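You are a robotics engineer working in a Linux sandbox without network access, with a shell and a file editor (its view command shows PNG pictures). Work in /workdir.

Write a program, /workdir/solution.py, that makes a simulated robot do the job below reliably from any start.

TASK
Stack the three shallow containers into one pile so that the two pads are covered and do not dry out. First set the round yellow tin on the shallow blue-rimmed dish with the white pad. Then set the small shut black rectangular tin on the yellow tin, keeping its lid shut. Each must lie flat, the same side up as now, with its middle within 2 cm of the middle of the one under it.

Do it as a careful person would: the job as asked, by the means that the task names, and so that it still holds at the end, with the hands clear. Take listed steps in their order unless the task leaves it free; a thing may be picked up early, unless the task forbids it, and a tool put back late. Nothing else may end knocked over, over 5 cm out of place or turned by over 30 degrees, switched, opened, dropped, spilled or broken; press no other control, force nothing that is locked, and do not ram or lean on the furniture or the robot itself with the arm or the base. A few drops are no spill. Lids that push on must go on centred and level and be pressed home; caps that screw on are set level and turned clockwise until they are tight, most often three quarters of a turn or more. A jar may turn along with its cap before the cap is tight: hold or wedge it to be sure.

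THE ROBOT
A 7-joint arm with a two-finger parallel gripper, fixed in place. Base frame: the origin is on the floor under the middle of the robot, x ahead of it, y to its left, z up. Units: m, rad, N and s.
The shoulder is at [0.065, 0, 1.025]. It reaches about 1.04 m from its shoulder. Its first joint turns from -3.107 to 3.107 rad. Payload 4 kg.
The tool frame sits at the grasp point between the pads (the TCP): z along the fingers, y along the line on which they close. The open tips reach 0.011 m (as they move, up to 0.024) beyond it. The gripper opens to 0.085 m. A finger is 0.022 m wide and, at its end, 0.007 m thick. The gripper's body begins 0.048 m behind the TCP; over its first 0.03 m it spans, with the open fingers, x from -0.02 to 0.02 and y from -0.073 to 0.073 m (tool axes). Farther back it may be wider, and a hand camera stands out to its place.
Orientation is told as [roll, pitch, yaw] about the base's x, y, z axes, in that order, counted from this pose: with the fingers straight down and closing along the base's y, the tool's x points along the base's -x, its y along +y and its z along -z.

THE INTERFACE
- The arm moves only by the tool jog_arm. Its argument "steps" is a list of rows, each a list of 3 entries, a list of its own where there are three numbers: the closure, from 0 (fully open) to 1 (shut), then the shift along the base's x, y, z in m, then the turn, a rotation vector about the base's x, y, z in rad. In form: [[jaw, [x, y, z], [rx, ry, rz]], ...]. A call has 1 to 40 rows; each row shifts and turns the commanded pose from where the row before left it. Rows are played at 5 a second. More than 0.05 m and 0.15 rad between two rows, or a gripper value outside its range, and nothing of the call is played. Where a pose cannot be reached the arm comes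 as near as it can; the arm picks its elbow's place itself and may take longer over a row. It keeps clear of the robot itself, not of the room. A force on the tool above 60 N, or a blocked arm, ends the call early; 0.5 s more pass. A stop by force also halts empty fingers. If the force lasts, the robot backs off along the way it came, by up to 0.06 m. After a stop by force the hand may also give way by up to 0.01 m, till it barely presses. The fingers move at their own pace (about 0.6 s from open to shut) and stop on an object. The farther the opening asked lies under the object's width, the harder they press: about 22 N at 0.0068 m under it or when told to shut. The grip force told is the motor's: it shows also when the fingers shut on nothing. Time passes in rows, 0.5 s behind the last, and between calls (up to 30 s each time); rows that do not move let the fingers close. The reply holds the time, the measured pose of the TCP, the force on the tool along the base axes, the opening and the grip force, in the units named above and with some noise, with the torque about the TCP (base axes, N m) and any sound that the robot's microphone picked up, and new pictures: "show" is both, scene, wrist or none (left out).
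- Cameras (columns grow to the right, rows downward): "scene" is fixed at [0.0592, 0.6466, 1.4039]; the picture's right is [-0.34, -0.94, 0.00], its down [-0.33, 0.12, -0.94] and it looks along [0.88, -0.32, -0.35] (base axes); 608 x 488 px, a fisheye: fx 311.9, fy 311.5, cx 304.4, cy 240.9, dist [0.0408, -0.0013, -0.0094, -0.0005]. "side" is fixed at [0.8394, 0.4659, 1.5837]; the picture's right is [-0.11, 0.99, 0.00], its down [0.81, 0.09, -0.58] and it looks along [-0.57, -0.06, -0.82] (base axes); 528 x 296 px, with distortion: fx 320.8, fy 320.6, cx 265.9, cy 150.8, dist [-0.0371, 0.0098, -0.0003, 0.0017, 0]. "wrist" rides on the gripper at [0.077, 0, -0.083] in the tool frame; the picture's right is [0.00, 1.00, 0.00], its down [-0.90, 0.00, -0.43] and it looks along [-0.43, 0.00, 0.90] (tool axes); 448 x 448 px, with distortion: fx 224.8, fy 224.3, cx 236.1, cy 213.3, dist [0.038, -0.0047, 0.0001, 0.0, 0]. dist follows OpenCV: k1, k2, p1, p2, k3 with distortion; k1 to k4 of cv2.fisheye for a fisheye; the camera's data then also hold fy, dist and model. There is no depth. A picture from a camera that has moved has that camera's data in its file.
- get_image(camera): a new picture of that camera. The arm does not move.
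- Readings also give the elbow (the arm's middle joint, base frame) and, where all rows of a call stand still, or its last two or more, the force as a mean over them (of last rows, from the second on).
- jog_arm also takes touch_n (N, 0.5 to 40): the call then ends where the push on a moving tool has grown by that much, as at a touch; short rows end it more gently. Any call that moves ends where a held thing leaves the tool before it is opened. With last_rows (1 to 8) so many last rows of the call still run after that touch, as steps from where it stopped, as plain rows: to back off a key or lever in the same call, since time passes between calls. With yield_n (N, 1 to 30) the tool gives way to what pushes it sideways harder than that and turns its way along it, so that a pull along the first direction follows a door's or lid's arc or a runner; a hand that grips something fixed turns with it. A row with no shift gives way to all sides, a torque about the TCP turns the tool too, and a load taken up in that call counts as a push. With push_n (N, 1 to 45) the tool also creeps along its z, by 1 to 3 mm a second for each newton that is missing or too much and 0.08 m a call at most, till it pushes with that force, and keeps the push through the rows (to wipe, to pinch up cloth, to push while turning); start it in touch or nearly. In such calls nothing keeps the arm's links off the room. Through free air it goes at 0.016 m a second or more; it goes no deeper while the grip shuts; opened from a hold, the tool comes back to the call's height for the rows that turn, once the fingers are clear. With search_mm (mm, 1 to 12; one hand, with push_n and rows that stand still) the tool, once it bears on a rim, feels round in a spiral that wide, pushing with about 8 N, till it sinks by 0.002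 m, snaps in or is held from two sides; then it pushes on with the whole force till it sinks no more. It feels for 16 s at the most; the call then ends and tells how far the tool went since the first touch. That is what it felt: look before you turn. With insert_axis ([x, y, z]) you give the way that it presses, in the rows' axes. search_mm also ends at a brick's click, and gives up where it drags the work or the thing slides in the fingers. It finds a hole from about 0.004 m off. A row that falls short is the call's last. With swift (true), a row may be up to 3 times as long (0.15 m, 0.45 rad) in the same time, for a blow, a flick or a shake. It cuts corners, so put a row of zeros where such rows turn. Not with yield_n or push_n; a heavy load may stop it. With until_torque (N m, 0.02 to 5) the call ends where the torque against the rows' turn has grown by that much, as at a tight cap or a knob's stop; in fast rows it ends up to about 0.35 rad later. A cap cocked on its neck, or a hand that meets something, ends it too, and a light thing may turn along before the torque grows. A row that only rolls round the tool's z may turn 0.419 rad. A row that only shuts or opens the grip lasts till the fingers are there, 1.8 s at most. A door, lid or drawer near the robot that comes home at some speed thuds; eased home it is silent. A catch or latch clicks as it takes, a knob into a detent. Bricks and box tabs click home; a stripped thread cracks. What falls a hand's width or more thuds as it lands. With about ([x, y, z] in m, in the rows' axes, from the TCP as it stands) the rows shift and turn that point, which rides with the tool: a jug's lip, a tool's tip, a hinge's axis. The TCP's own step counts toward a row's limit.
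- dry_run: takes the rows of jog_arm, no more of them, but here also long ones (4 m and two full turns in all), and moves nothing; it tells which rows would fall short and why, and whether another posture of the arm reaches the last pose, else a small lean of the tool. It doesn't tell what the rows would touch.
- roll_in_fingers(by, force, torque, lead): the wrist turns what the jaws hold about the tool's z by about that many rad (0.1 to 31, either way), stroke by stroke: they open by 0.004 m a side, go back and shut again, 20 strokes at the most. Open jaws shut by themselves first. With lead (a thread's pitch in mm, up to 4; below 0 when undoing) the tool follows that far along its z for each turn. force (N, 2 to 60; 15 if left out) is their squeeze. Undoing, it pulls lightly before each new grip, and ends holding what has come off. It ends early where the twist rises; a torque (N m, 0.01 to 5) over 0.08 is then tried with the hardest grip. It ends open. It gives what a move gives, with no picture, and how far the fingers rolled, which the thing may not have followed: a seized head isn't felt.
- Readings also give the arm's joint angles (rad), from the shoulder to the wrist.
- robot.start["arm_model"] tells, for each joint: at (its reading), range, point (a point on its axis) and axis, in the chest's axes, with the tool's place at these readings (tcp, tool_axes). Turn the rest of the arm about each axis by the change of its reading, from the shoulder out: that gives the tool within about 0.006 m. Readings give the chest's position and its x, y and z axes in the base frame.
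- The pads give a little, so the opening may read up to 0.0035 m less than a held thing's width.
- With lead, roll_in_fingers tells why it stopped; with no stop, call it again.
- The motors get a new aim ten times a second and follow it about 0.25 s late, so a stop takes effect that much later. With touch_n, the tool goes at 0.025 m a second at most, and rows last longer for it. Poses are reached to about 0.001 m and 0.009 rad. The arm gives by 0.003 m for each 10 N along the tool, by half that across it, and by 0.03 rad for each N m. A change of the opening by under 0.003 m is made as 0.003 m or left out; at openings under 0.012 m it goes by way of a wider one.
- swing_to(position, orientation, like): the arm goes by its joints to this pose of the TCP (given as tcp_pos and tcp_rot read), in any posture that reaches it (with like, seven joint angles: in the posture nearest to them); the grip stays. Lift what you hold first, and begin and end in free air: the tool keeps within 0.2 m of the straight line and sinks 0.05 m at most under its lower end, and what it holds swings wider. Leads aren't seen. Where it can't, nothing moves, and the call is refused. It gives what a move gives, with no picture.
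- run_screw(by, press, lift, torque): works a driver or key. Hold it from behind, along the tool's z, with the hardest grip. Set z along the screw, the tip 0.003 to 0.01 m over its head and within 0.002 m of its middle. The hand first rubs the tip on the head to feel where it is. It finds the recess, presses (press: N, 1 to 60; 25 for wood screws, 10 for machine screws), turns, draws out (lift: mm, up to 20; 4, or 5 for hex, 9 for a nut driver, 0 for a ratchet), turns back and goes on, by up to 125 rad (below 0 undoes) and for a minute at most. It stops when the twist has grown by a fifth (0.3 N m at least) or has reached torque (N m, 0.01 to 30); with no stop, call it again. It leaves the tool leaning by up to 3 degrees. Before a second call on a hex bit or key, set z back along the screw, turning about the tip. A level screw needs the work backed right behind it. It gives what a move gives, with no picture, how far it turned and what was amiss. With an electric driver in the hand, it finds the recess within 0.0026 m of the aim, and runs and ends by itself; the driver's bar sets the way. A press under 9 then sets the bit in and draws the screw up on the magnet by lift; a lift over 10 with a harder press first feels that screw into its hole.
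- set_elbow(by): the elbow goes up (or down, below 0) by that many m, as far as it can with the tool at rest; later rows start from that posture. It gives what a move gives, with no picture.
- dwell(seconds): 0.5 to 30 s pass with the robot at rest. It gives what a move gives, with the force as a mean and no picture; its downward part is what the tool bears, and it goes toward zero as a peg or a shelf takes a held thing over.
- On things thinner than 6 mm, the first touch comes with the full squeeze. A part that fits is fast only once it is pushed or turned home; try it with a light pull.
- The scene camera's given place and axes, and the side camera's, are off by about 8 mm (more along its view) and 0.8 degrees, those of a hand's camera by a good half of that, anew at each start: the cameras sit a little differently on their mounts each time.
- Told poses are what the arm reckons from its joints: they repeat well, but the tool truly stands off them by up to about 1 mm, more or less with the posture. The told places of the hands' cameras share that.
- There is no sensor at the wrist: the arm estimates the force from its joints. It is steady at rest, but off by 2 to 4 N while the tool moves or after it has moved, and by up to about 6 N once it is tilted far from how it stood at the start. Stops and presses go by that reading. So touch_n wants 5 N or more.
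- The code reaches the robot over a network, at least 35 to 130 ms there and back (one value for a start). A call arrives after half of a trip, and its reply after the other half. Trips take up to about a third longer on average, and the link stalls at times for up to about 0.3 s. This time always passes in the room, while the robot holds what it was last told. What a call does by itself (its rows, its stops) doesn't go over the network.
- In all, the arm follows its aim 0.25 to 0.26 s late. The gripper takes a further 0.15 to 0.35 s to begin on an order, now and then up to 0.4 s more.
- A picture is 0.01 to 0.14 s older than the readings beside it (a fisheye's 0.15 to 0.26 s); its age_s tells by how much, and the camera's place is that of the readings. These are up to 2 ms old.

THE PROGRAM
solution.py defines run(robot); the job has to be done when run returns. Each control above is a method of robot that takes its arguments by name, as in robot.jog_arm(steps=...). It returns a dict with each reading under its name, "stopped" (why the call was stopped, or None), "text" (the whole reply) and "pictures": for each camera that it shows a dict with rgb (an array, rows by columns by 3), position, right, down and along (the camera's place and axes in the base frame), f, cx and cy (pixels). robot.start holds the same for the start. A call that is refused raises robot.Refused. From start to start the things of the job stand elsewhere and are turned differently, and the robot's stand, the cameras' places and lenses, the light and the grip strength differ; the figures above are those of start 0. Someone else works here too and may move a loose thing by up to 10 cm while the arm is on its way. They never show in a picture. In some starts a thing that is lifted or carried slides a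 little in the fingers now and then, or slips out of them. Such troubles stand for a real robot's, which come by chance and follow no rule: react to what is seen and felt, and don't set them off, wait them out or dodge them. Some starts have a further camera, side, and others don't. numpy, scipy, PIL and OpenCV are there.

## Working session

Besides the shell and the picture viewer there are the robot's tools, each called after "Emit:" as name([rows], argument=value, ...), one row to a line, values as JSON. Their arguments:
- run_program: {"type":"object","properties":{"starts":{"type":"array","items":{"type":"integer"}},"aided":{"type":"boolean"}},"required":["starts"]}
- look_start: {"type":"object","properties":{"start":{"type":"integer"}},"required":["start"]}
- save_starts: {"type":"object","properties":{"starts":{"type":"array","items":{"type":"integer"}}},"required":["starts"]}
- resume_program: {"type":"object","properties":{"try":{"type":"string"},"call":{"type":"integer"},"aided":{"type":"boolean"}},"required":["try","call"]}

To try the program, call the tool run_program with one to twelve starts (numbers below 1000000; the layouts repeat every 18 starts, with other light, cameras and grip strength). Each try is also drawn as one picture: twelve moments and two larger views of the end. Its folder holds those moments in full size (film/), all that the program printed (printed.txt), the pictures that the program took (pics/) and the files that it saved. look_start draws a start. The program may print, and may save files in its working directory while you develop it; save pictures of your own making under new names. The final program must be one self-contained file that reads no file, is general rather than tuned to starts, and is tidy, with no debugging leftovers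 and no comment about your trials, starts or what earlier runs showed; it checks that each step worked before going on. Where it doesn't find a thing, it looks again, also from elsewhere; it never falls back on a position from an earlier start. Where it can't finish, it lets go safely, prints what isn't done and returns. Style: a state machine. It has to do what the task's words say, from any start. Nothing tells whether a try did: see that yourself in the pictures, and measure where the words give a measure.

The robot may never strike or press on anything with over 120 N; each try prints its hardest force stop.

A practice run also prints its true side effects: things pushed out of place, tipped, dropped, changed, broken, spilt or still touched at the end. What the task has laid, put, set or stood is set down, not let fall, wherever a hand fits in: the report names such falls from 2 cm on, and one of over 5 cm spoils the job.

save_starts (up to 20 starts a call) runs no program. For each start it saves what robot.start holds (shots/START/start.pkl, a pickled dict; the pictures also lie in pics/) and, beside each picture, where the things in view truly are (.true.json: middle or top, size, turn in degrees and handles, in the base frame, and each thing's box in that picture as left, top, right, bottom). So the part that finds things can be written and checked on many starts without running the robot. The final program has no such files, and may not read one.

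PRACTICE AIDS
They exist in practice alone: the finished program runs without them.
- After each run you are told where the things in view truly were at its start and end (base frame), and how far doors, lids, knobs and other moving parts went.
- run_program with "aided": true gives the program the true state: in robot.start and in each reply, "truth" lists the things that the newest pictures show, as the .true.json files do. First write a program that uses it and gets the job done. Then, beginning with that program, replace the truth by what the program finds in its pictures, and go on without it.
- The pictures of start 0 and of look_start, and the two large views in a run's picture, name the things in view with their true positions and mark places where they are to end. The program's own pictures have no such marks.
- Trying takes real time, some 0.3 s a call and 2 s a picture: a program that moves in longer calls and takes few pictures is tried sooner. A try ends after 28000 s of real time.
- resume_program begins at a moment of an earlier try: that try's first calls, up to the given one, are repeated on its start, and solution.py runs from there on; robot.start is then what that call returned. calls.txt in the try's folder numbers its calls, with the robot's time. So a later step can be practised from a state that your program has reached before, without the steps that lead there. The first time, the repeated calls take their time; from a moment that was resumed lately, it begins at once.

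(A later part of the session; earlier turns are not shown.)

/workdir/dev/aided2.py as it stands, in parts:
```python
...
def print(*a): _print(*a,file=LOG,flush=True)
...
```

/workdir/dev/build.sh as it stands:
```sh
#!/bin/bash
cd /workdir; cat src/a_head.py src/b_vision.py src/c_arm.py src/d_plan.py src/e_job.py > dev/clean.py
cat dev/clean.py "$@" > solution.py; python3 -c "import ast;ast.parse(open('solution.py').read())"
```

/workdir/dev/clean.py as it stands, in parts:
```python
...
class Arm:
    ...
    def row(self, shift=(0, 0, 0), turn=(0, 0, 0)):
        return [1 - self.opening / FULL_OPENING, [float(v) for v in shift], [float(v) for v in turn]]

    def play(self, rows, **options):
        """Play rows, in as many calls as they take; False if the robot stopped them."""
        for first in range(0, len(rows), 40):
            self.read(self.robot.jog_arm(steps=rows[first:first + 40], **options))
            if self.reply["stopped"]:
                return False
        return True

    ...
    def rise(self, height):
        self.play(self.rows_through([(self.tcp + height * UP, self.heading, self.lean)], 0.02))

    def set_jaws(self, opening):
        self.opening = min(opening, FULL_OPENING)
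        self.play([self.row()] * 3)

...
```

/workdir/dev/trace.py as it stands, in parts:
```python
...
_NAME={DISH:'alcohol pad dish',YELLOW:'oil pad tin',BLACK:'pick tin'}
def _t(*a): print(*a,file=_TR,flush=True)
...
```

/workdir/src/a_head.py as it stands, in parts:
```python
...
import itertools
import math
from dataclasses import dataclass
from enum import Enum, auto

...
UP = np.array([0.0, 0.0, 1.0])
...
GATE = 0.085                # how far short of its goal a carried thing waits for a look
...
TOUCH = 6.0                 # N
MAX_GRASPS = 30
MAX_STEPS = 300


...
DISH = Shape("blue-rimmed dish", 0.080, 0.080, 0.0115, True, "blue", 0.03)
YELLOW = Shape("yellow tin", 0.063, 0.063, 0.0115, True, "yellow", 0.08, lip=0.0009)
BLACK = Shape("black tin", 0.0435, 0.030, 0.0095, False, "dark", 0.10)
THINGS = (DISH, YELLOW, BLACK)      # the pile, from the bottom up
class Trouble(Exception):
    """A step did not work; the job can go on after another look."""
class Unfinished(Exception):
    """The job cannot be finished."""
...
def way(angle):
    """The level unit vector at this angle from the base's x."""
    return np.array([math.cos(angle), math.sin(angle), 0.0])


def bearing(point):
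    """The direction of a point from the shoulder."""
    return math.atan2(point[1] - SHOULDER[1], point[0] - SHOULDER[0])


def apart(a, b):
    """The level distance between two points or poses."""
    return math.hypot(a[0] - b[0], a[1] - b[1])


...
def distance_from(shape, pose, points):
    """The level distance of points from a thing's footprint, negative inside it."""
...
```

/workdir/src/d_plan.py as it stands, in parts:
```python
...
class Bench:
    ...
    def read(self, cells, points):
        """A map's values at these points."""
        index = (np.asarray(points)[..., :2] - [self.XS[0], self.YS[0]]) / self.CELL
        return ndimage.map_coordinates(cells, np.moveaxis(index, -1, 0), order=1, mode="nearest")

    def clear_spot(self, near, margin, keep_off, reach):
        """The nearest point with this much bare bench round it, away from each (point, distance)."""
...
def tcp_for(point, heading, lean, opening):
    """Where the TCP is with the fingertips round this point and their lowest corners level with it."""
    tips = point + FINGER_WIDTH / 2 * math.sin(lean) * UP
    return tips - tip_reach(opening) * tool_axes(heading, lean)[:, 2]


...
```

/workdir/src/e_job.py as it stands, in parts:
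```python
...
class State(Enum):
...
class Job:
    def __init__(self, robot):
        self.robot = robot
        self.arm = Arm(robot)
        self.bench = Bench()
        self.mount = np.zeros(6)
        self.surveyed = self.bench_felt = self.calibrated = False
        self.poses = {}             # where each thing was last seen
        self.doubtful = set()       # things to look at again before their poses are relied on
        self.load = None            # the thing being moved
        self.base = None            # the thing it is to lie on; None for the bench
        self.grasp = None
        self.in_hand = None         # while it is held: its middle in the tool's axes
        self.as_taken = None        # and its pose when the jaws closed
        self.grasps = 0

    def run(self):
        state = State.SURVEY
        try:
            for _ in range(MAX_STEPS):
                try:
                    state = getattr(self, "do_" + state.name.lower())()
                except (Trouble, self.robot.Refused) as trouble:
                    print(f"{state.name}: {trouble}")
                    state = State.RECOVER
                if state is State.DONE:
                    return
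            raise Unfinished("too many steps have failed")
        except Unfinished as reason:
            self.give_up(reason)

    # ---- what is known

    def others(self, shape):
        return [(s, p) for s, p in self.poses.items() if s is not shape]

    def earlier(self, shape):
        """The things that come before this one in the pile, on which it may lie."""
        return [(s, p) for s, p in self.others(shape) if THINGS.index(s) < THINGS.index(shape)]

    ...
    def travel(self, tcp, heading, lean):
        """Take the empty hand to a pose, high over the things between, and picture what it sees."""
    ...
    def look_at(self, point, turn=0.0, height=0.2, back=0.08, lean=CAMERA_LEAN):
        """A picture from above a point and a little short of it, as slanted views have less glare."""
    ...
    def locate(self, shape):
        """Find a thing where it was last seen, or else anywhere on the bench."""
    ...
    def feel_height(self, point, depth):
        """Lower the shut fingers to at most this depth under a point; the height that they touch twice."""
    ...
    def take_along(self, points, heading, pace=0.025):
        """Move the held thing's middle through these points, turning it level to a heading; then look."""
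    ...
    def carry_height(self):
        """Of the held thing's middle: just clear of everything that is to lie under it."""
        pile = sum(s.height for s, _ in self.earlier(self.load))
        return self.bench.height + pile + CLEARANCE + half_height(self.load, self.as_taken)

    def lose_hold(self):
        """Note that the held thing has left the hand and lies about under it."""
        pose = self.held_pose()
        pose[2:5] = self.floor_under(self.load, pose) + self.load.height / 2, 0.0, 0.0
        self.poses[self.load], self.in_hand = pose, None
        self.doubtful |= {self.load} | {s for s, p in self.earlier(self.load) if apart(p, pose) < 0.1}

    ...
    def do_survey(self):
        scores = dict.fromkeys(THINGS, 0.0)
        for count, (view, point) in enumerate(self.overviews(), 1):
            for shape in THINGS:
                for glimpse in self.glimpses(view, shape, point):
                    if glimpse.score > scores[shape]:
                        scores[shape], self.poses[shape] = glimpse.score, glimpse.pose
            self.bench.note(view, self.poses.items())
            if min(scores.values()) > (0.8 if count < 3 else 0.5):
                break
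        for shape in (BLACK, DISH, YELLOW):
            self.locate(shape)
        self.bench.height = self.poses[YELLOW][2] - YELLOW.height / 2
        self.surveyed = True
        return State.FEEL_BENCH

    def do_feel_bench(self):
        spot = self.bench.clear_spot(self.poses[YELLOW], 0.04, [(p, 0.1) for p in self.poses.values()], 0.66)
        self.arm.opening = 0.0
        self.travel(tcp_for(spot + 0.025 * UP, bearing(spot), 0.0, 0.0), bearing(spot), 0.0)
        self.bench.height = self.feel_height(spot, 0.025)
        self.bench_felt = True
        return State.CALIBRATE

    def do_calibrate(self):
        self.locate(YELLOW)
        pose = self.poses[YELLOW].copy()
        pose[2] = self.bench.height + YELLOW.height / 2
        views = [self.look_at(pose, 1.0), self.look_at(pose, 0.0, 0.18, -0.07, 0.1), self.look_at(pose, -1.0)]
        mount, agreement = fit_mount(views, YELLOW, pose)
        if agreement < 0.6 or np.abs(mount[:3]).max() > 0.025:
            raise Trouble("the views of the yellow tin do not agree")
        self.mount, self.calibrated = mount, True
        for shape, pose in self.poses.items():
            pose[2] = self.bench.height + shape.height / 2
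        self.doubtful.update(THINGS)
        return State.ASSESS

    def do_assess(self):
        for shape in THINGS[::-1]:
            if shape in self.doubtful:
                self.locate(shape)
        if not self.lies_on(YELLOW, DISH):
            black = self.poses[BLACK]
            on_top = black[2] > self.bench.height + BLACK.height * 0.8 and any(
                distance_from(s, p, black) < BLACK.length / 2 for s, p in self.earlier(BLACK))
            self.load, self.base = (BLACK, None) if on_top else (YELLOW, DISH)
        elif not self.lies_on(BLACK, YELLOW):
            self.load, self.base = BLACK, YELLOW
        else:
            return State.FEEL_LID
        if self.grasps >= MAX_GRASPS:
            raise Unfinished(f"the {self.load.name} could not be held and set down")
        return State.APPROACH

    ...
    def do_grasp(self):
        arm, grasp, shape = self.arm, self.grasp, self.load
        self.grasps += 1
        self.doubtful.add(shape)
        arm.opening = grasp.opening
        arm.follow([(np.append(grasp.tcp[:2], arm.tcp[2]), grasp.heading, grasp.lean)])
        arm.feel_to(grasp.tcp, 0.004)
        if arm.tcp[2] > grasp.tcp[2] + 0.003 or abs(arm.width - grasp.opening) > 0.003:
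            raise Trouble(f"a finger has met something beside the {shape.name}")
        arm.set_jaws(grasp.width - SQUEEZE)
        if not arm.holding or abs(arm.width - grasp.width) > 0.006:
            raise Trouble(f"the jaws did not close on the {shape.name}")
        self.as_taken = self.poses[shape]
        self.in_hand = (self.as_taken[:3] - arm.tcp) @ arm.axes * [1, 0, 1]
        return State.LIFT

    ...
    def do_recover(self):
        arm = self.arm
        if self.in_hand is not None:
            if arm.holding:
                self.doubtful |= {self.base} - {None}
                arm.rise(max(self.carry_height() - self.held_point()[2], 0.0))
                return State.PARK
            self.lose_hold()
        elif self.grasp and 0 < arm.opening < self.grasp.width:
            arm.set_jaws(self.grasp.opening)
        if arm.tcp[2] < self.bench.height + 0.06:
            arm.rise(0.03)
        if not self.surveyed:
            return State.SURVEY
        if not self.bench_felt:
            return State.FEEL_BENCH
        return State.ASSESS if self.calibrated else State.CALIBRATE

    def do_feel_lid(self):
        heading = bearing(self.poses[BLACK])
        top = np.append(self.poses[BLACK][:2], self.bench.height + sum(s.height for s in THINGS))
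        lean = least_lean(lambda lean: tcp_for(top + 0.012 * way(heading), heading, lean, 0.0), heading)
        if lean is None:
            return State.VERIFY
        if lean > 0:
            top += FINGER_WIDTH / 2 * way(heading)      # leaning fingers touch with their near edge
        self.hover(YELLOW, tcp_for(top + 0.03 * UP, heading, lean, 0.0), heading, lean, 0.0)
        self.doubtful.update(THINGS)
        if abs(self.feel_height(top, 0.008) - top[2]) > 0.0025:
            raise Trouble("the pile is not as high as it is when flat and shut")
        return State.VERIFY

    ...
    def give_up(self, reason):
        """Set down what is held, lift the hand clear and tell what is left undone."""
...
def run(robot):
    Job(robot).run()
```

Emit:
run_program(starts=[8,4,6,12], aided=true)

```text
start 8: the program ran to its end; ended at 512 s after 274 calls; force stops 0; side effects: none; picture: runs/006_start8/film.png
truly, at the start (base frame, m): oil pad tin middle [0.337, 0.516, 0.856], turned -76.0 degrees; alcohol pad dish middle [0.404, 0.398, 0.856], turned 71.0 degrees; pick tin middle [0.506, 0.355, 0.854], turned -30.0 degrees
truly, at the end (base frame, m): oil pad tin middle [0.265, 0.517, 0.856], turned -79.0 degrees; alcohol pad dish middle [0.404, 0.398, 0.856], turned 71.0 degrees; pick tin middle [0.506, 0.355, 0.854], turned -30.0 degrees; pick tin lid middle [0.506, 0.355, 0.86], turned to -0.0 degrees (shut 0.0, open 120.0); gold control knob middle [0.478, 0.58, 0.857], turned -45.0 degrees; gold control knob middle [0.466, 0.622, 0.857], turned -45.0 degrees; gold control knob middle [0.428, 0.683, 0.857], turned -45.0 degrees; felt oil dauber middle [0.304, 0.771, 0.877], turned -10.0 degrees; gold control knob middle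 [0.648, 0.415, 0.857], turned -45.0 degrees; felt polishing block middle [0.254, 0.842, 0.864], turned -69.0 degrees
truly, parts that move: pick tin lid turns from 0 (shut) to 120 (open) degrees: -0 at the start, -0 to -0 on the way, -0 at the end; neck tone pot shaft turns from 0 (shut) to 300 (open) degrees: 95 at the start, 95 to 95 on the way, 95 at the end; bridge tone pot shaft turns from 0 (shut) to 300 (open) degrees: 205 at the start, 205 to 205 on the way, 205 at the end
GRASP: the jaws did not close on the yellow tin
GRASP: the jaws did not close on the yellow tin
GRASP: the jaws did not close on the yellow tin
GRASP: the jaws did not close on the yellow tin
GRASP: the jaws did not close on the yellow tin
GRASP: the jaws did not close on the yellow tin
GRASP: the jaws did not close on the yellow tin
GRASP: the jaws did not close on the yellow tin
GRASP: the jaws did not close on the yellow tin
GRASP: the jaws did not close on the yellow tin
GRASP: the jaws did not close on the yellow tin
GRASP: the jaws did not close on the yellow tin
GRASP: the jaws did not close on the yellow tin
GRASP: the jaws did not close on the yellow tin
GRASP: the jaws did not close on the yellow tin
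GRASP: the jaws did not close on the yellow tin
GRASP: the jaws did not close on the yellow tin
GRASP: the jaws did not close on the yellow tin
GRASP: the jaws did not close on the yellow tin
GRASP: the jaws did not close on the yellow tin
GRASP: the jaws did not close on the yellow tin
GRASP: the jaws did not close on the yellow tin
GRASP: the jaws did not close on the yellow tin
GRASP: the jaws did not close on the yellow tin
GRASP: the jaws did not close on the yellow tin
GRASP: the jaws did not close on the yellow tin
GRASP: the jaws did not close on the yellow tin
GRASP: the jaws did not close on the yellow tin
GRASP: the jaws did not close on the yellow tin
GRASP: the jaws did not close on the yellow tin
Stopped: the yellow tin could not be held and set down.
Not done: the yellow tin does not lie on the blue-rimmed dish.
Not done: the black tin does not lie on the yellow tin.

start 4: the program ran to its end; ended at 113 s after 46 calls; force stops 0; side effects: none; picture: runs/006_start4/film.png
truly, at the start (base frame, m): oil pad tin middle [0.307, 0.699, 0.856], turned 172.0 degrees; alcohol pad dish middle [0.447, 0.424, 0.856], turned -91.0 degrees; pick tin middle [0.646, 0.204, 0.854], turned 69.0 degrees
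truly, at the end (base frame, m): oil pad tin middle [0.448, 0.425, 0.867], turned 99.0 degrees; alcohol pad dish middle [0.448, 0.424, 0.856], turned -91.0 degrees; pick tin middle [0.447, 0.426, 0.877], turned -171.0 degrees; pick tin lid middle [0.447, 0.427, 0.883], turned to -0.0 degrees (shut 0.0, open 120.0); gold control knob middle [0.478, 0.651, 0.857], turned -45.0 degrees; gold control knob middle [0.466, 0.693, 0.857], turned -45.0 degrees; gold control knob middle [0.648, 0.486, 0.857], turned -45.0 degrees; gold control knob middle [0.427, 0.753, 0.857], turned -45.0 degrees; tone link middle [0.6, 0.739, 0.905]; neck tone pot shaft middle [0.579, 0.767, 0.932], turned to 95.0 degrees (shut 0.0, open 300.0); felt oil dauber middle [0.304, 0.842, 0.877], turned -10.0 degrees; neck tone pot middle [0.59, 0.77, 0.914], turned -73.0 degrees; bridge tone pot shaft middle [0.655, 0.737, 0.929], turned to 205.0 degrees (shut 0.0, open 300.0); bridge tone pot middle [0.66, 0.738, 0.913], turned -83.0 degrees
truly, parts that move: pick tin lid turns from 0 (shut) to 120 (open) degrees: -0 at the start, -0 to -0 on the way, -0 at the end; neck tone pot shaft turns from 0 (shut) to 300 (open) degrees: 95 at the start, 95 to 95 on the way, 95 at the end; meter key slides from 0 (shut) to 2 (open) mm: -0 at the start, -0 to -0 on the way, -0 at the end; bridge tone pot shaft turns from 0 (shut) to 300 (open) degrees: 205 at the start, 205 to 205 on the way, 205 at the end; vibrato arm turns from 0 (shut) to 130 (open) degrees: 0 at the start, 0 to 0 on the way, 0 at the end
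Done: yellow tin 2 mm off centre, black tin 2 mm off centre

start 6: the program ran to its end; ended at 174 s after 84 calls; force stops 0; side effects: none; picture: runs/006_start6/film.png
truly, at the start (base frame, m): oil pad tin middle [0.268, 0.512, 0.856], turned 2.0 degrees; alcohol pad dish middle [0.45, 0.492, 0.856], turned -22.0 degrees; pick tin middle [0.691, 0.26, 0.854], turned -38.0 degrees; gold control knob middle [0.613, 0.451, 0.857], turned -45.0 degrees; gold control knob middle [0.442, 0.615, 0.857], turned -45.0 degrees; pick tin lid middle [0.69, 0.259, 0.86], turned to -0.0 degrees (shut 0.0, open 120.0)
truly, at the end (base frame, m): oil pad tin middle [0.45, 0.493, 0.867], turned -74.0 degrees; alcohol pad dish middle [0.45, 0.492, 0.856], turned -22.0 degrees; pick tin middle [0.453, 0.491, 0.877], turned 14.0 degrees; pick tin lid middle [0.453, 0.49, 0.883], turned to -0.0 degrees (shut 0.0, open 120.0); gold control knob middle [0.442, 0.615, 0.857], turned -45.0 degrees; gold control knob middle [0.431, 0.658, 0.857], turned -45.0 degrees; gold control knob middle [0.392, 0.718, 0.857], turned -45.0 degrees; gold control knob middle [0.613, 0.451, 0.857], turned -45.0 degrees; tone link middle [0.565, 0.703, 0.905]; neck tone pot middle [0.555, 0.735, 0.914], turned -73.0 degrees; felt oil dauber middle [0.268, 0.806, 0.877], turned -10.0 degrees; polishing cloth middle [0.587, 0.749, 0.9], its own corners [[0.478, 0.793, 0.852], [0.613, 0.584, 0.901], [0.709, 0.749, 0.901], [0.567, 0.881, 0.901]], 95% lying open; bridge tone pot middle [0.625, 0.703, 0.913], turned -83.0 degrees; neck link middle [0.571, 0.759, 0.908]; earth braid middle [0.65, 0.681, 0.918]; jack lead middle [0.566, 0.793, 0.905]
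truly, parts that move: pick tin lid turns from 0 (shut) to 120 (open) degrees: -0 at the start, -0 to -0 on the way, -0 at the end; vibrato arm turns from 0 (shut) to 130 (open) degrees: 0 at the start, 0 to 0 on the way, 0 at the end; meter key slides from 0 (shut) to 2 (open) mm: -0 at the start, -0 to -0 on the way, -0 at the end; vibrato rocker turns from -2 (shut) to 12 (open) degrees: -0 at the start, -0 to -0 on the way, -0 at the end
CARRY: stopped in row 5: the held thing left the tool; the commanded pose is now the measured one
LIFT: stopped in row 5: the held thing left the tool; the commanded pose is now the measured one
CARRY: stopped in row 6: the held thing left the tool; the commanded pose is now the measured one
LIFT: stopped in row 6: the held thing left the tool; the commanded pose is now the measured one
CARRY: stopped in row 7: the held thing left the tool; the commanded pose is now the measured one
Done: yellow tin 1 mm off centre, black tin 3 mm off centre

start 12: the program ran to its end; ended at 128 s after 53 calls; force stops 0; side effects: none; picture: runs/006_start12/film.png
truly, at the start (base frame, m): oil pad tin middle [0.316, 0.712, 0.856], turned 162.0 degrees; alcohol pad dish middle [0.388, 0.431, 0.856], turned -164.0 degrees; pick tin middle [0.624, 0.17, 0.854], turned 126.0 degrees; gold control knob middle [0.478, 0.651, 0.857], turned -45.0 degrees; pick tin lid middle [0.625, 0.171, 0.86], turned to -0.0 degrees (shut 0.0, open 120.0); gold control knob middle [0.648, 0.486, 0.857], turned -45.0 degrees; gold control knob middle [0.467, 0.693, 0.857], turned -45.0 degrees
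truly, at the end (base frame, m): oil pad tin middle [0.388, 0.431, 0.867], turned 95.0 degrees; alcohol pad dish middle [0.388, 0.431, 0.856], turned -164.0 degrees; pick tin middle [0.388, 0.432, 0.877], turned -165.0 degrees; pick tin lid middle [0.388, 0.432, 0.883], turned to -0.0 degrees (shut 0.0, open 120.0); gold control knob middle [0.478, 0.651, 0.857], turned -45.0 degrees; gold control knob middle [0.467, 0.693, 0.857], turned -45.0 degrees; gold control knob middle [0.428, 0.753, 0.857], turned -45.0 degrees; gold control knob middle [0.648, 0.486, 0.857], turned -45.0 degrees; felt oil dauber middle [0.304, 0.841, 0.877], turned -10.0 degrees
truly, parts that move: pick tin lid turns from 0 (shut) to 120 (open) degrees: -0 at the start, -0 to -0 on the way, -0 at the end; neck tone pot shaft turns from 0 (shut) to 300 (open) degrees: 95 at the start, 95 to 95 on the way, 95 at the end; bridge tone pot shaft turns from 0 (shut) to 300 (open) degrees: 205 at the start, 205 to 205 on the way, 205 at the end; vibrato arm turns from 0 (shut) to 130 (open) degrees: 0 at the start, 0 to 0 on the way, 0 at the end
CARRY: stopped in row 15: the held thing left the tool; the commanded pose is now the measured one
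Done: yellow tin 1 mm off centre, black tin 1 mm off centre
```

```bash
cd /workdir && grep -n -m1 "do_approach" runs/006_start8/trace.txt; sed -n '25,105p' runs/006_start8/trace.txt | grep -v "cand" | cut -c1-200
```

```text
66:== 42.8 do_approach load=yellow tin base=blue-rimmed dish
== 11.9 do_feel_bench load=None base=None
     14.1 tcp [0.2348 0.4951 0.9038] h 71 l 0 w 0.0 gf 35.3 F [-0.2, 0.8, 1.6] q [1.3, 0.6, 0.1, 1.4, -0.1, 1.1, 0.1]  
   view 5
     17.0 tcp [0.2352 0.4948 0.8853] h 71 l -0 w 0.0 gf 35.1 F [0.1, 0.0, 2.6] q [1.3, 0.7, 0.1, 1.5, -0.1, 1.0, 0.1] stopped in row 11: the force on the tool changed b 
     17.8 tcp [0.2352 0.4945 0.8902] h 71 l 0 w 0.0 gf 35.5 F [0.5, 0.0, 0.4] q [1.3, 0.6, 0.1, 1.5, -0.1, 1.0, 0.1]  
     19.6 tcp [0.2351 0.4946 0.8853] h 71 l 0 w 0.0 gf 35.4 F [1.2, -1.2, 2.1] q [1.3, 0.7, 0.1, 1.5, -0.1, 1.0, 0.1] stopped in row 6: the force on the tool changed by 
     20.5 tcp [0.2352 0.4944 0.9152] h 71 l -0 w 0.0 gf 35.7 F [-0.6, -0.1, -0.2] q [1.3, 0.6, 0.1, 1.4, -0.1, 1.1, 0.1]  
   felt 0.8617 expected 0.8562
== 20.5 do_calibrate load=None base=None
     22.9 tcp [0.2804 0.4106 0.9544] h 62 l 25 w 0.0853 gf 0.0 F [2.3, 1.7, 0.7] q [1.2, 0.2, 0.1, 2.0, -0.1, 0.4, 0.1]  
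   view 6
   spot yellow tin True [0.2564 0.5158 0.8609 0 0 0] truth [0.26, 0.519, 0.856] tilt 0 yaw -77.0
     26.0 tcp [0.3154 0.4183 0.9523] h 121 l 25 w 0.0853 gf 0.1 F [1.1, -0.5, 1.5] q [0.5, 0.5, -0.4, 1.7, -0.3, 0.9, 1.5]  
   view 7
   spot yellow tin True [0.2617 0.5153 0.8604 0 0 0] truth [0.26, 0.519, 0.856] tilt 0 yaw -77.0
     27.0 tcp [0.3296 0.4225 0.9591] h 126 l 25 w 0.0853 gf 0.1 F [-0.3, -1.4, 0.9] q [0.4, 0.5, -0.4, 1.6, -0.3, 1.0, 1.5]  
   view 8
     29.8 tcp [0.2623 0.5176 0.9578] h 69 l 6 w 0.0853 gf 0.0 F [-0.3, -0.8, 0.8] q [1.2, 0.6, 0.0, 1.3, -0.0, 1.1, 0.0]  
   view 9
     33.5 tcp [0.1495 0.4911 0.9599] h 12 l 25 w 0.0853 gf 0.1 F [1.4, 1.4, 1.2] q [1.7, 0.5, 0.0, 1.6, 0.5, 1.0, -1.7]  
   view 10
mount [ 1.2 -5.2 -9.6  4.3 -0.8 -2.3] bench 0.8616658821335678
== 33.5 do_assess load=None base=None
     36.3 tcp [0.4132 0.2827 0.9580] h 39 l 25 w 0.0853 gf 0.1 F [1.0, 0.8, 2.4] q [0.3, 0.2, -0.5, 2.1, 0.3, 0.5, -0.2]  
   view 11
   spot black tin True [0.5058 0.3550 0.8664 0 0 150] truth [0.506, 0.355, 0.854] tilt 0 yaw -30.0
     38.3 tcp [0.2208 0.4082 0.9591] h 69 l 25 w 0.0853 gf 0.1 F [0.9, 0.0, 3.2] q [0.6, 0.2, -0.6, 2.1, 0.3, 0.5, -0.3]  
   view 12
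   spot yellow tin True [0.2598 0.5202 0.8674 0 0 0] truth [0.26, 0.519, 0.856] tilt 0 yaw -77.0
     40.0 tcp [0.3257 0.3085 0.9596] h 50 l 25 w 0.0853 gf 0.0 F [2.0, 2.4, 1.9] q [0.3, 0.1, -0.6, 2.2, 0.2, 0.4, -0.1]  
   view 13
   spot blue-rimmed dish False [0.3989 0.3958 0.8674 0 0 0] truth [0.404, 0.398, 0.856] tilt 0 yaw 71.0
     42.8 tcp [0.4211 0.2836 0.9594] h 101 l 25 w 0.0853 gf 0.1 F [-0.4, 3.0, 0.6] q [-0.3, 0.6, -1.0, 1.8, 0.2, 0.9, 1.1]  
   view 14
   spot blue-rimmed dish True [0.4041 0.3992 0.8674 0 0 0] truth [0.404, 0.398, 0.856] tilt 0 yaw 71.0
== 42.8 do_approach load=yellow tin base=blue-rimmed dish
     45.7 tcp [0.2598 0.5201 0.9164] h 69 l -0 w 0.0791 gf 0.0 F [0.5, -0.5, 0.3] q [0.9, 0.8, -0.5, 1.3, 0.4, 1.2, -0.2]  
   view 15
   confirm yellow tin False v1.00 s0.56 [0.2598 0.5202 0.8674 0 0 0] truth [0.26, 0.519, 0.856] tilt 0 yaw -77.0
     48.0 tcp [0.2197 0.4127 0.9595] h 69 l 25 w 0.0853 gf 0.0 F [0.2, 1.7, 1.6] q [0.7, 0.2, -0.6, 2.1, 0.3, 0.5, -0.3]  
   view 16
   spot yellow tin True [0.2603 0.5203 0.8674 0 0 0] truth [0.26, 0.519, 0.856] tilt 0 yaw -77.0
     50.4 tcp [0.2593 0.5206 0.9151] h 69 l 0 w 0.0791 gf 0.1 F [-0.9, 1.6, 3.3] q [0.9, 0.8, -0.5, 1.3, 0.4, 1.2, -0.3]  
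   view 17
grasp Grasp(tcp=array([0.26025545, 0.52033771, 0.88083189]), heading=np.float64(1.2118086464583182), lean=np.float64(0.0), width=0.063, opening=0.079)
== 50.4 do_grasp load=yellow tin base=blue-rimmed dish
     51.4 tcp [0.2601 0.5199 0.9155] h 69 l 0 w 0.0791 gf 0.1 F [-0.8, 1.4, 2.7] q [0.9, 0.8, -0.5, 1.3, 0.4, 1.2, -0.3]  
     53.7 tcp [0.2603 0.5207 0.8799] h 69 l -0 w 0.0791 gf 0.0 F [-0.4, 0.6, 0.8] q [0.9, 0.8, -0.5, 1.3, 0.4, 1.1, -0.3]  
     55.3 tcp [0.2604 0.5206 0.8818] h 69 l -0 w 0.0532 gf 0.1 F [-0.8, 1.2, 1.7] q [0.9, 0.8, -0.5, 1.3, 0.4, 1.1, -0.3]  
!! Trouble the jaws did not close on the yellow tin
== 55.3 do_recover load=yellow tin base=blue-rimmed dish
     57.0 tcp [0.2603 0.5206 0.8809] h 69 l -0 w 0.0791 gf 0.0 F [-0.2, 0.8, 0.0] q [0.9, 0.8, -0.5, 1.3, 0.4, 1.1, -0.3]  
     58.0 tcp [0.2602 0.5201 0.9103] h 69 l -0 w 0.0791 gf 0.1 F [0.1, 1.1, 1.5] q [0.9, 0.8, -0.5, 1.3, 0.4, 1.2, -0.3]  
== 58.0 do_assess load=yellow tin base=blue-rimmed dish
     60.3 tcp [0.2209 0.4121 0.9605] h 69 l 25 w 0.0853 gf 0.1 F [1.3, 2.2, -0.6] q [0.6, 0.2, -0.6, 2.1, 0.3, 0.5, -0.3]  
   view 18
   spot yellow tin True [0.2601 0.5202 0.8674 0 0 0] truth [0.26, 0.519, 0.856] tilt 0 yaw -77.0
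== 60.3 do_approach load=yellow tin base=blue-rimmed dish
     62.6 tcp [0.2596 0.5207 0.9145] h 69 l -0 w 0.0791 gf 0.2 F [-1.2, 0.6, 0.9] q [0.9, 0.8, -0.5, 1.3, 0.4, 1.2, -0.3]  
   view 19
   confirm yellow tin False v1.00 s0.58 [0.2601 0.5202 0.8674 0 0 0] truth [0.26, 0.519, 0.856] tilt 0 yaw -77.0
     64.8 tcp [0.2204 0.4132 0.9599] h 69 l 25 w 0.0853 gf 0.1 F [1.6, 2.8, 0.2] q [0.7, 0.2, -0.6, 2.1, 0.3, 0.5, -0.3]  
   view 20
   spot yellow tin True [0.2603 0.5202 0.8674 0 0 0] truth [0.26, 0.519, 0.856] tilt 0 yaw -77.0
     66.9 tcp [0.2597 0.5202 0.9157] h 69 l 0 w 0.0791 gf 0.1 F [-0.2, -0.4, 0.0] q [1.1, 0.7, -0.3, 1.3, 0.2, 1.2, -0.1]  
   view 21
grasp Grasp(tcp=array([0.2603093 , 0.52017262, 0.88083189]), heading=np.float64(1.211613516893736), lean=np.float64(0.0), width=0.063, opening=0.079)
== 66.9 do_grasp load=yellow tin base=blue-rimmed dish
     67.9 tcp [0.2602 0.5214 0.9158] h 69 l -0 w 0.0791 gf 0.1 F [0.1, -0.9, -0.1] q [1.1, 0.7, -0.2, 1.3, 0.2, 1.2, -0.1]  
     70.3 tcp [0.2607 0.5199 0.8806] h 69 l -0 w 0.0791 gf 0.1 F [-0.5, -0.6, 0.5] q [1.1, 0.7, -0.2, 1.3, 0.2, 1.1, -0.1]  
     72.0 tcp [0.2600 0.5205 0.8818] h 69 l -0 w 0.0532 gf 0.6 F [0.1, 0.4, 2.8] q [1.1, 0.7, -0.2, 1.3, 0.2, 1.1, -0.1]  
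!! Trouble the jaws did not close on the yellow tin
```

```bash
cd /workdir && cat > dev/ed.py <<'E'
def sub(path, old, new):
    s=open(path).read(); assert s.count(old)==1,(path,old[:60],s.count(old)); open(path,'w').write(s.replace(old,new))
def between(path,a,b,new):
    s=open(path).read(); i=s.index(a); j=s.index(b,i+1); open(path,'w').write(s[:i]+new+s[j:])
E
python3 - <<'E'
import sys; sys.path.insert(0,'dev'); from ed import *
J='src/e_job.py'
sub(J,"        self.surveyed = self.bench_felt = self.calibrated = False\n","        self.calibrated = False\n")
sub(J,"        self.grasps = 0\n","")
between(J,"    def run(self):","    # ---- what is known",'''    def run(self):
        state, visits = State.SURVEY, Counter()
        try:
            while state is not State.DONE:
                visits[state] += 1
                if visits[state] > MAX_VISITS:
                    raise Unfinished("too many attempts have failed")
                try:
                    state = getattr(self, "do_" + state.name.lower())()
                except (Trouble, self.robot.Refused) as trouble:
                    print(f"{state.name}: {trouble}")
                    state = State.RECOVER
        except Unfinished as reason:
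            self.give_up(reason)

''')
sub('src/a_head.py',"MAX_GRASPS = 30\nMAX_STEPS = 300\n","MAX_VISITS = 40             # of any one state\n")
sub('src/a_head.py',"import math\n","import math\nfrom collections import Counter\n")
sub(J,'''        if self.grasps >= MAX_GRASPS:
            raise Unfinished(f"the {self.load.name} could not be held and set down")
''','')
sub(J,"        self.grasps += 1\n","")
sub(J,"        self.surveyed = True\n","")
between(J,"    def do_feel_bench(self):","        pose = self.poses[YELLOW].copy()",'''    def do_feel_bench(self):
        spot = self.bench.clear_spot(self.poses[YELLOW], 0.04, [(p, 0.1) for p in self.poses.values()], 0.66)
        self.arm.opening = 0.0
        view = self.travel(tcp_for(spot + 0.025 * UP, bearing(spot), 0.0, 0.0), bearing(spot), 0.0)
        for shape in THINGS:
            self.spot(view, shape)
        self.check_vacant(spot)
        height = self.feel_height(spot, 0.025)
        for shape in (BLACK, DISH, YELLOW):
            self.locate(shape)
        self.check_vacant(spot)
        self.bench.height = height
        return State.CALIBRATE

    def check_vacant(self, spot):
        for shape, pose in self.poses.items():
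            if distance_from(shape, pose, spot) < 0.025:
                raise Trouble(f"the {shape.name} has come to lie where the bench was to be felt")

    def do_calibrate(self):
''')
between(J,"        if not self.surveyed:","    def do_feel_lid",'''        return State.ASSESS if self.calibrated else State.SURVEY

''')
E
cat > dev/stress.py <<'E'


# ======== development stress test (not part of the final file)
MAX_VISITS = 80
_rng=np.random.default_rng()
_left={YELLOW:_NY,BLACK:_NB}
_carry=Job.do_carry
def _drop(self):
    shape,base,arm=self.load,self.base,self.arm
    if _left[shape]<=0: return _carry(self)
    _left[shape]-=1
    goal=np.append(self.poses[base][:2],self.carry_height())
    arrival=bearing(goal)+_rng.uniform(-1.3,1.3)
    r=_rng.uniform(*((0.036,0.068) if shape is YELLOW else (0.026,0.060)))
    moving=_rng.random()<0.6
    self.take_along([goal-GATE*way(arrival)],bearing(goal)+_rng.uniform(-.9,.9))
    if moving:
        n=int((GATE-r)/0.022+1e-9); rest=GATE-r-0.022*n
        rows=[arm.row(rest*way(arrival))]+[arm.row(0.022*way(arrival)) for _ in range(n)]
        arm.opening=self.grasp.width+0.004
        arm.play(rows+[arm.row(0.015*way(arrival))]+[arm.row()]*2)
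    else:
        self.take_along([goal-r*way(arrival)],arm.heading)
        arm.set_jaws(self.grasp.width+0.004)
    self.lose_hold(); arm.rise(0.04); self.look_at(self.poses[shape],0.3)
    t=_TRUTH[_NAME[shape]]; b=_TRUTH[_NAME[base]]
    msg='DROP %s %s aim %.0f -> r %.0f z %.0f tilt %s'%(shape.name[0],'m' if moving else 's',r*1000,1000*apart(t['centre'],b['centre']),1000*(t['centre'][2]-.85),t['tilt'])
    print(msg); _t(msg)
    return State.ASSESS
Job.do_carry=_drop
_assess=Job.do_assess
def _as(self):
    s=_assess(self)
    return s
E
printf '\n_NY,_NB=3,8\n' > dev/cfg.py; dev/build.sh dev/trace.py dev/cfg.py dev/stress.py
```

```text
(no output)
```

Emit:
run_program(starts=[0,5,7,10,14,8], aided=true)

```text
start 0: the program ran to its end; ended at 446 s after 199 calls; force stops 0; side effects: none; picture: runs/007_start0/film.png
truly, at the start (base frame, m): oil pad tin middle [0.478, 0.546, 0.856], turned 153.0 degrees; alcohol pad dish middle [0.517, 0.436, 0.856], turned 152.0 degrees; pick tin middle [0.598, 0.509, 0.854], turned 69.0 degrees
truly, at the end (base frame, m): oil pad tin middle [0.521, 0.438, 0.867], turned 68.0 degrees; alcohol pad dish middle [0.518, 0.436, 0.856], turned 152.0 degrees; pick tin middle [0.524, 0.439, 0.877], turned -62.0 degrees; pick tin lid middle [0.524, 0.438, 0.883], turned to -0.0 degrees (shut 0.0, open 120.0); gold control knob middle [0.584, 0.615, 0.857], turned -45.0 degrees; gold control knob middle [0.572, 0.658, 0.857], turned -45.0 degrees; gold control knob middle [0.534, 0.718, 0.857], turned -45.0 degrees; gold control knob middle [0.754, 0.451, 0.857], turned -45.0 degrees; felt oil dauber middle [0.41, 0.806, 0.877], turned -10.0 degrees; tone link middle [0.706, 0.703, 0.905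]; neck tone pot middle [0.696, 0.735, 0.914], turned -73.0 degrees; polishing cloth middle [0.728, 0.749, 0.9], its own corners [[0.62, 0.793, 0.852], [0.754, 0.584, 0.901], [0.851, 0.749, 0.901], [0.709, 0.881, 0.901]], 95% lying open; felt polishing block middle [0.36, 0.877, 0.864], turned -69.0 degrees; bridge tone pot middle [0.766, 0.703, 0.913], turned -83.0 degrees
truly, parts that move: pick tin lid turns from 0 (shut) to 120 (open) degrees: -0 at the start, -0 to 0.1 on the way, -0 at the end; vibrato arm turns from 0 (shut) to 130 (open) degrees: 0 at the start, 0 to 0 on the way, 0 at the end; meter key slides from 0 (shut) to 2 (open) mm: -0 at the start, -0 to -0 on the way, -0 at the end
DROP y m aim 38 -> r 27 z 17 tilt 0
DROP y m aim 57 -> r 58 z 13 tilt 13
DROP y s aim 51 -> r 62 z 12 tilt 13
DROP b s aim 26 -> r 29 z 27 tilt 0
DROP b m aim 40 -> r 26 z 27 tilt 0
DROP b s aim 48 -> r 57 z 10 tilt 23
DROP b m aim 57 -> r 59 z 10 tilt 17
DROP b m aim 35 -> r 25 z 27 tilt 0
DROP b s aim 59 -> r 66 z 4 tilt 0
DROP b m aim 36 -> r 23 z 27 tilt 0
DROP b s aim 45 -> r 51 z 17 tilt 29
Done: yellow tin 4 mm off centre, black tin 3 mm off centre

start 5: the program ran to its end; ended at 573 s after 226 calls; force stops 0; side effects: none; picture: runs/007_start5/film.png
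truly, at the start (base frame, m): oil pad tin middle [0.211, 0.629, 0.856], turned -102.0 degrees; alcohol pad dish middle [0.424, 0.422, 0.856], turned -66.0 degrees; pick tin middle [0.769, 0.262, 0.854], turned 85.0 degrees
truly, at the end (base frame, m): oil pad tin middle [0.428, 0.421, 0.867], turned -175.0 degrees; alcohol pad dish middle [0.424, 0.422, 0.856], turned -65.0 degrees; pick tin middle [0.434, 0.419, 0.877], turned -175.0 degrees; pick tin lid middle [0.434, 0.42, 0.883], turned to -0.0 degrees (shut 0.0, open 120.0); gold control knob middle [0.478, 0.651, 0.857], turned -45.0 degrees; gold control knob middle [0.467, 0.693, 0.857], turned -45.0 degrees; gold control knob middle [0.648, 0.486, 0.857], turned -45.0 degrees; gold control knob middle [0.428, 0.753, 0.857], turned -45.0 degrees; felt oil dauber middle [0.304, 0.841, 0.877], turned -10.0 degrees; tone link middle [0.601, 0.739, 0.905]; neck tone pot middle [0.59, 0.77, 0.914], turned -73.0 degrees
truly, parts that move: pick tin lid turns from 0 (shut) to 120 (open) degrees: -0 at the start, -0 to 5.6 on the way, -0 at the end; vibrato arm turns from 0 (shut) to 130 (open) degrees: 0 at the start, 0 to 0 on the way, 0 at the end
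DROP y s aim 52 -> r 61 z 13 tilt 13
DROP y m aim 54 -> r 58 z 13 tilt 13
DROP y m aim 57 -> r 58 z 13 tilt 13
DROP b m aim 36 -> r 21 z 27 tilt 0
DROP b m aim 39 -> r 26 z 27 tilt 0
DROP b s aim 53 -> r 62 z 11 tilt 16
DROP b m aim 48 -> r 70 z 4 tilt 0
DROP b m aim 40 -> r 25 z 27 tilt 0
DROP b m aim 53 -> r 62 z 4 tilt 0
DROP b s aim 50 -> r 61 z 4 tilt 0
DROP b s aim 36 -> r 53 z 15 tilt 33
Done: yellow tin 4 mm off centre, black tin 6 mm off centre

start 7: the program ran to its end; ended at 417 s after 148 calls; force stops 0; side effects: none; picture: runs/007_start7/film.png
truly, at the start (base frame, m): oil pad tin middle [0.423, 0.604, 0.856], turned 49.0 degrees; alcohol pad dish middle [0.506, 0.351, 0.856], turned 116.0 degrees; pick tin middle [0.418, 0.394, 0.854], turned -128.0 degrees; pick tin lid middle [0.417, 0.394, 0.86], turned to -0.0 degrees (shut 0.0, open 120.0)
truly, at the end (base frame, m): oil pad tin middle [0.51, 0.351, 0.867], turned -75.0 degrees; alcohol pad dish middle [0.508, 0.351, 0.856], turned 116.0 degrees; pick tin middle [0.468, 0.375, 0.866], turned -36.0 degrees; pick tin lid middle [0.465, 0.377, 0.871], turned to -0.0 degrees (shut 0.0, open 120.0)
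truly, parts that move: pick tin lid turns from 0 (shut) to 120 (open) degrees: -0 at the start, -0 to -0 on the way, -0 at the end; neck tone pot shaft turns from 0 (shut) to 300 (open) degrees: 95 at the start, 95 to 95 on the way, 95 at the end; bridge tone pot shaft turns from 0 (shut) to 300 (open) degrees: 205 at the start, 205 to 205 on the way, 205 at the end; vibrato arm turns from 0 (shut) to 130 (open) degrees: 0 at the start, 0 to 0 on the way, 0 at the end
DROP y s aim 40 -> r 49 z 15 tilt 17
DROP y s aim 60 -> r 66 z 12 tilt 12
DROP y s aim 59 -> r 63 z 12 tilt 12
DROP b m aim 51 -> r 48 z 16 tilt 35
Stopped: the black tin was not found.
Not done: the black tin does not lie on the yellow tin.

start 10: the program ran to its end; ended at 250 s after 106 calls; force stops 0; side effects: none; picture: runs/007_start10/film.png
truly, at the start (base frame, m): oil pad tin middle [0.378, 0.561, 0.856], turned 97.0 degrees; alcohol pad dish middle [0.73, 0.343, 0.856], turned -15.0 degrees; pick tin middle [0.716, 0.181, 0.854], turned 72.0 degrees
truly, at the end (base frame, m): oil pad tin middle [0.731, 0.343, 0.867], turned -172.0 degrees; alcohol pad dish middle [0.729, 0.343, 0.856], turned -16.0 degrees; pick tin lid middle [0.676, 0.368, 0.866], turned to -0.0 degrees (shut 0.0, open 120.0); gold control knob middle [0.548, 0.651, 0.857], turned -45.0 degrees
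truly, parts that move: pick tin lid turns from 0 (shut) to 120 (open) degrees: -0 at the start, -0 to -0 on the way, -0 at the end; vibrato arm turns from 0 (shut) to 130 (open) degrees: 0 at the start, 0 to 0 on the way, 0 at the end; neck tone pot shaft turns from 0 (shut) to 300 (open) degrees: 95 at the start, 95 to 95 on the way, 95 at the end; bridge tone pot shaft turns from 0 (shut) to 300 (open) degrees: 205 at the start, 205 to 205 on the way, 205 at the end; vibrato rocker turns from -2 (shut) to 12 (open) degrees: -0 at the start, -0 to -0 on the way, -0 at the end
DROP y m aim 41 -> r 31 z 17 tilt 0
DROP y m aim 38 -> r 29 z 17 tilt 0
DROP y m aim 52 -> r 37 z 17 tilt 0
DROP b s aim 27 -> r 28 z 27 tilt 0
DROP b s aim 43 -> r 58 z 11 tilt 17
Stopped: the black tin was not found.
Not done: the black tin does not lie on the yellow tin.

start 14: the program ran to its end; ended at 396 s after 179 calls; force stops 0; side effects: none; picture: runs/007_start14/film.png
truly, at the start (base frame, m): oil pad tin middle [0.173, 0.715, 0.856], turned -141.0 degrees; alcohol pad dish middle [0.496, 0.399, 0.856], turned 123.0 degrees; pick tin middle [0.57, 0.548, 0.854], turned -54.0 degrees
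truly, at the end (base frame, m): oil pad tin middle [0.494, 0.398, 0.867], turned 131.0 degrees; alcohol pad dish middle [0.496, 0.399, 0.856], turned 123.0 degrees; pick tin middle [0.492, 0.405, 0.877], turned -93.0 degrees; pick tin lid middle [0.491, 0.405, 0.883], turned to -0.0 degrees (shut 0.0, open 120.0); gold control knob middle [0.513, 0.686, 0.857], turned -45.0 degrees; gold control knob middle [0.684, 0.521, 0.857], turned -45.0 degrees; gold control knob middle [0.502, 0.729, 0.857], turned -45.0 degrees; gold control knob middle [0.463, 0.789, 0.857], turned -45.0 degrees; tone link middle [0.636, 0.774, 0.905]; guitar pick middle [0.811, 0.386, 0.851], turned -35.0 degrees
truly, parts that move: pick tin lid turns from 0 (shut) to 120 (open) degrees: -0 at the start, -0 to 0.1 on the way, -0 at the end; vibrato arm turns from 0 (shut) to 130 (open) degrees: 0 at the start, 0 to 0 on the way, 0 at the end; meter key slides from 0 (shut) to 2 (open) mm: -0 at the start, -0 to -0 on the way, -0 at the end; scale key slides from 0 (shut) to 2 (open) mm: -0 at the start, -0 to -0 on the way, -0 at the end
DROP y m aim 39 -> r 24 z 17 tilt 0
DROP y m aim 51 -> r 38 z 17 tilt 0
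DROP y m aim 47 -> r 34 z 17 tilt 0
DROP b s aim 28 -> r 22 z 27 tilt 0
DROP b s aim 30 -> r 30 z 27 tilt 0
DROP b s aim 39 -> r 46 z 15 tilt 55
DROP b m aim 35 -> r 27 z 27 tilt 0
DROP b m aim 26 -> r 13 z 27 tilt 0
DROP b s aim 41 -> r 61 z 4 tilt 0
DROP b m aim 47 -> r 58 z 4 tilt 0
DROP b m aim 45 -> r 52 z 15 tilt 32
Done: yellow tin 2 mm off centre, black tin 7 mm off centre

start 8: the program ran to its end; ended at 409 s after 212 calls; force stops 0; side effects: none; picture: runs/007_start8/film.png
truly, at the start (base frame, m): oil pad tin middle [0.337, 0.516, 0.856], turned -76.0 degrees; alcohol pad dish middle [0.404, 0.398, 0.856], turned 71.0 degrees; pick tin middle [0.506, 0.355, 0.854], turned -30.0 degrees
truly, at the end (base frame, m): oil pad tin middle [0.419, 0.408, 0.867], turned -89.0 degrees; alcohol pad dish middle [0.419, 0.406, 0.856], turned 68.0 degrees; pick tin middle [0.428, 0.344, 0.86], turned -86.0 degrees; pick tin lid middle [0.428, 0.343, 0.865], turned to -0.0 degrees (shut 0.0, open 120.0)
truly, parts that move: pick tin lid turns from 0 (shut) to 120 (open) degrees: -0 at the start, -0 to 0.3 on the way, -0 at the end; neck tone pot shaft turns from 0 (shut) to 300 (open) degrees: 95 at the start, 95 to 95 on the way, 95 at the end; bridge tone pot shaft turns from 0 (shut) to 300 (open) degrees: 205 at the start, 205 to 205 on the way, 205 at the end; vibrato arm turns from 0 (shut) to 130 (open) degrees: 0 at the start, 0 to 0 on the way, 0 at the end; vibrato rocker turns from -2 (shut) to 12 (open) degrees: -0 at the start, -0 to -0 on the way, -0 at the end
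f its aim
ASSESS: the arm fell short of its aim
ASSESS: the arm fell short of its aim
ASSESS: the arm fell short of its aim
ASSESS: the arm fell short of its aim
ASSESS: the arm fell short of its aim
ASSESS: the arm fell short of its aim
ASSESS: the arm fell short of its aim
ASSESS: the arm fell short of its aim
ASSESS: the arm fell short of its aim
ASSESS: the arm fell short of its aim
ASSESS: the arm fell short of its aim
ASSESS: the arm fell short of its aim
ASSESS: the arm fell short of its aim
ASSESS: the arm fell short of its aim
ASSESS: the arm fell short of its aim
ASSESS: the arm fell short of its aim
ASSESS: the arm fell short of its aim
ASSESS: the arm fell short of its aim
ASSESS: the arm fell short of its aim
ASSESS: the arm fell short of its aim
ASSESS: the arm fell short of its aim
ASSESS: the arm fell short of its aim
ASSESS: the arm fell short of its aim
ASSESS: the arm fell short of its aim
ASSESS: the arm fell short of its aim
ASSESS: the arm fell short of its aim
ASSESS: the arm fell short of its aim
ASSESS: the arm fell short of its aim
ASSESS: the arm fell short of its aim
ASSESS: the arm fell short of its aim
ASSESS: the arm fell short of its aim
ASSESS: the arm fell short of its aim
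ASSESS: the arm fell short of its aim
ASSESS: the arm fell short of its aim
ASSESS: the arm fell short of its aim
ASSESS: the arm fell short of its aim
ASSESS: the arm fell short of its aim
ASSESS: the arm fell short of its aim
ASSESS: the arm fell short of its aim
ASSESS: the arm fell short of its aim
ASSESS: the arm fell short of its aim
ASSESS: the arm fell short of its aim
ASSESS: the arm fell short of its aim
ASSESS: the arm fell short of its aim
ASSESS: the arm fell short of its aim
ASSESS: the arm fell short of its aim
ASSESS: the arm fell short of its aim
ASSESS: the arm fell short of its aim
ASSESS: the arm fell short of its aim
ASSESS: the arm fell short of its aim
ASSESS: the arm fell short of its aim
ASSESS: the arm fell short of its aim
ASSESS: the arm fell short of its aim
ASSESS: the arm fell short of its aim
ASSESS: the arm fell short of its aim
ASSESS: the arm fell short of its aim
ASSESS: the arm fell short of its aim
ASSESS: the arm fell short of its aim
ASSESS: the arm fell short of its aim
ASSESS: the arm fell short of its aim
ASSESS: the arm fell short of its aim
ASSESS: the arm fell short of its aim
ASSESS: the arm fell short of its aim
Stopped: too many attempts have failed.
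Not done: the black tin does not lie on the yellow tin.
```

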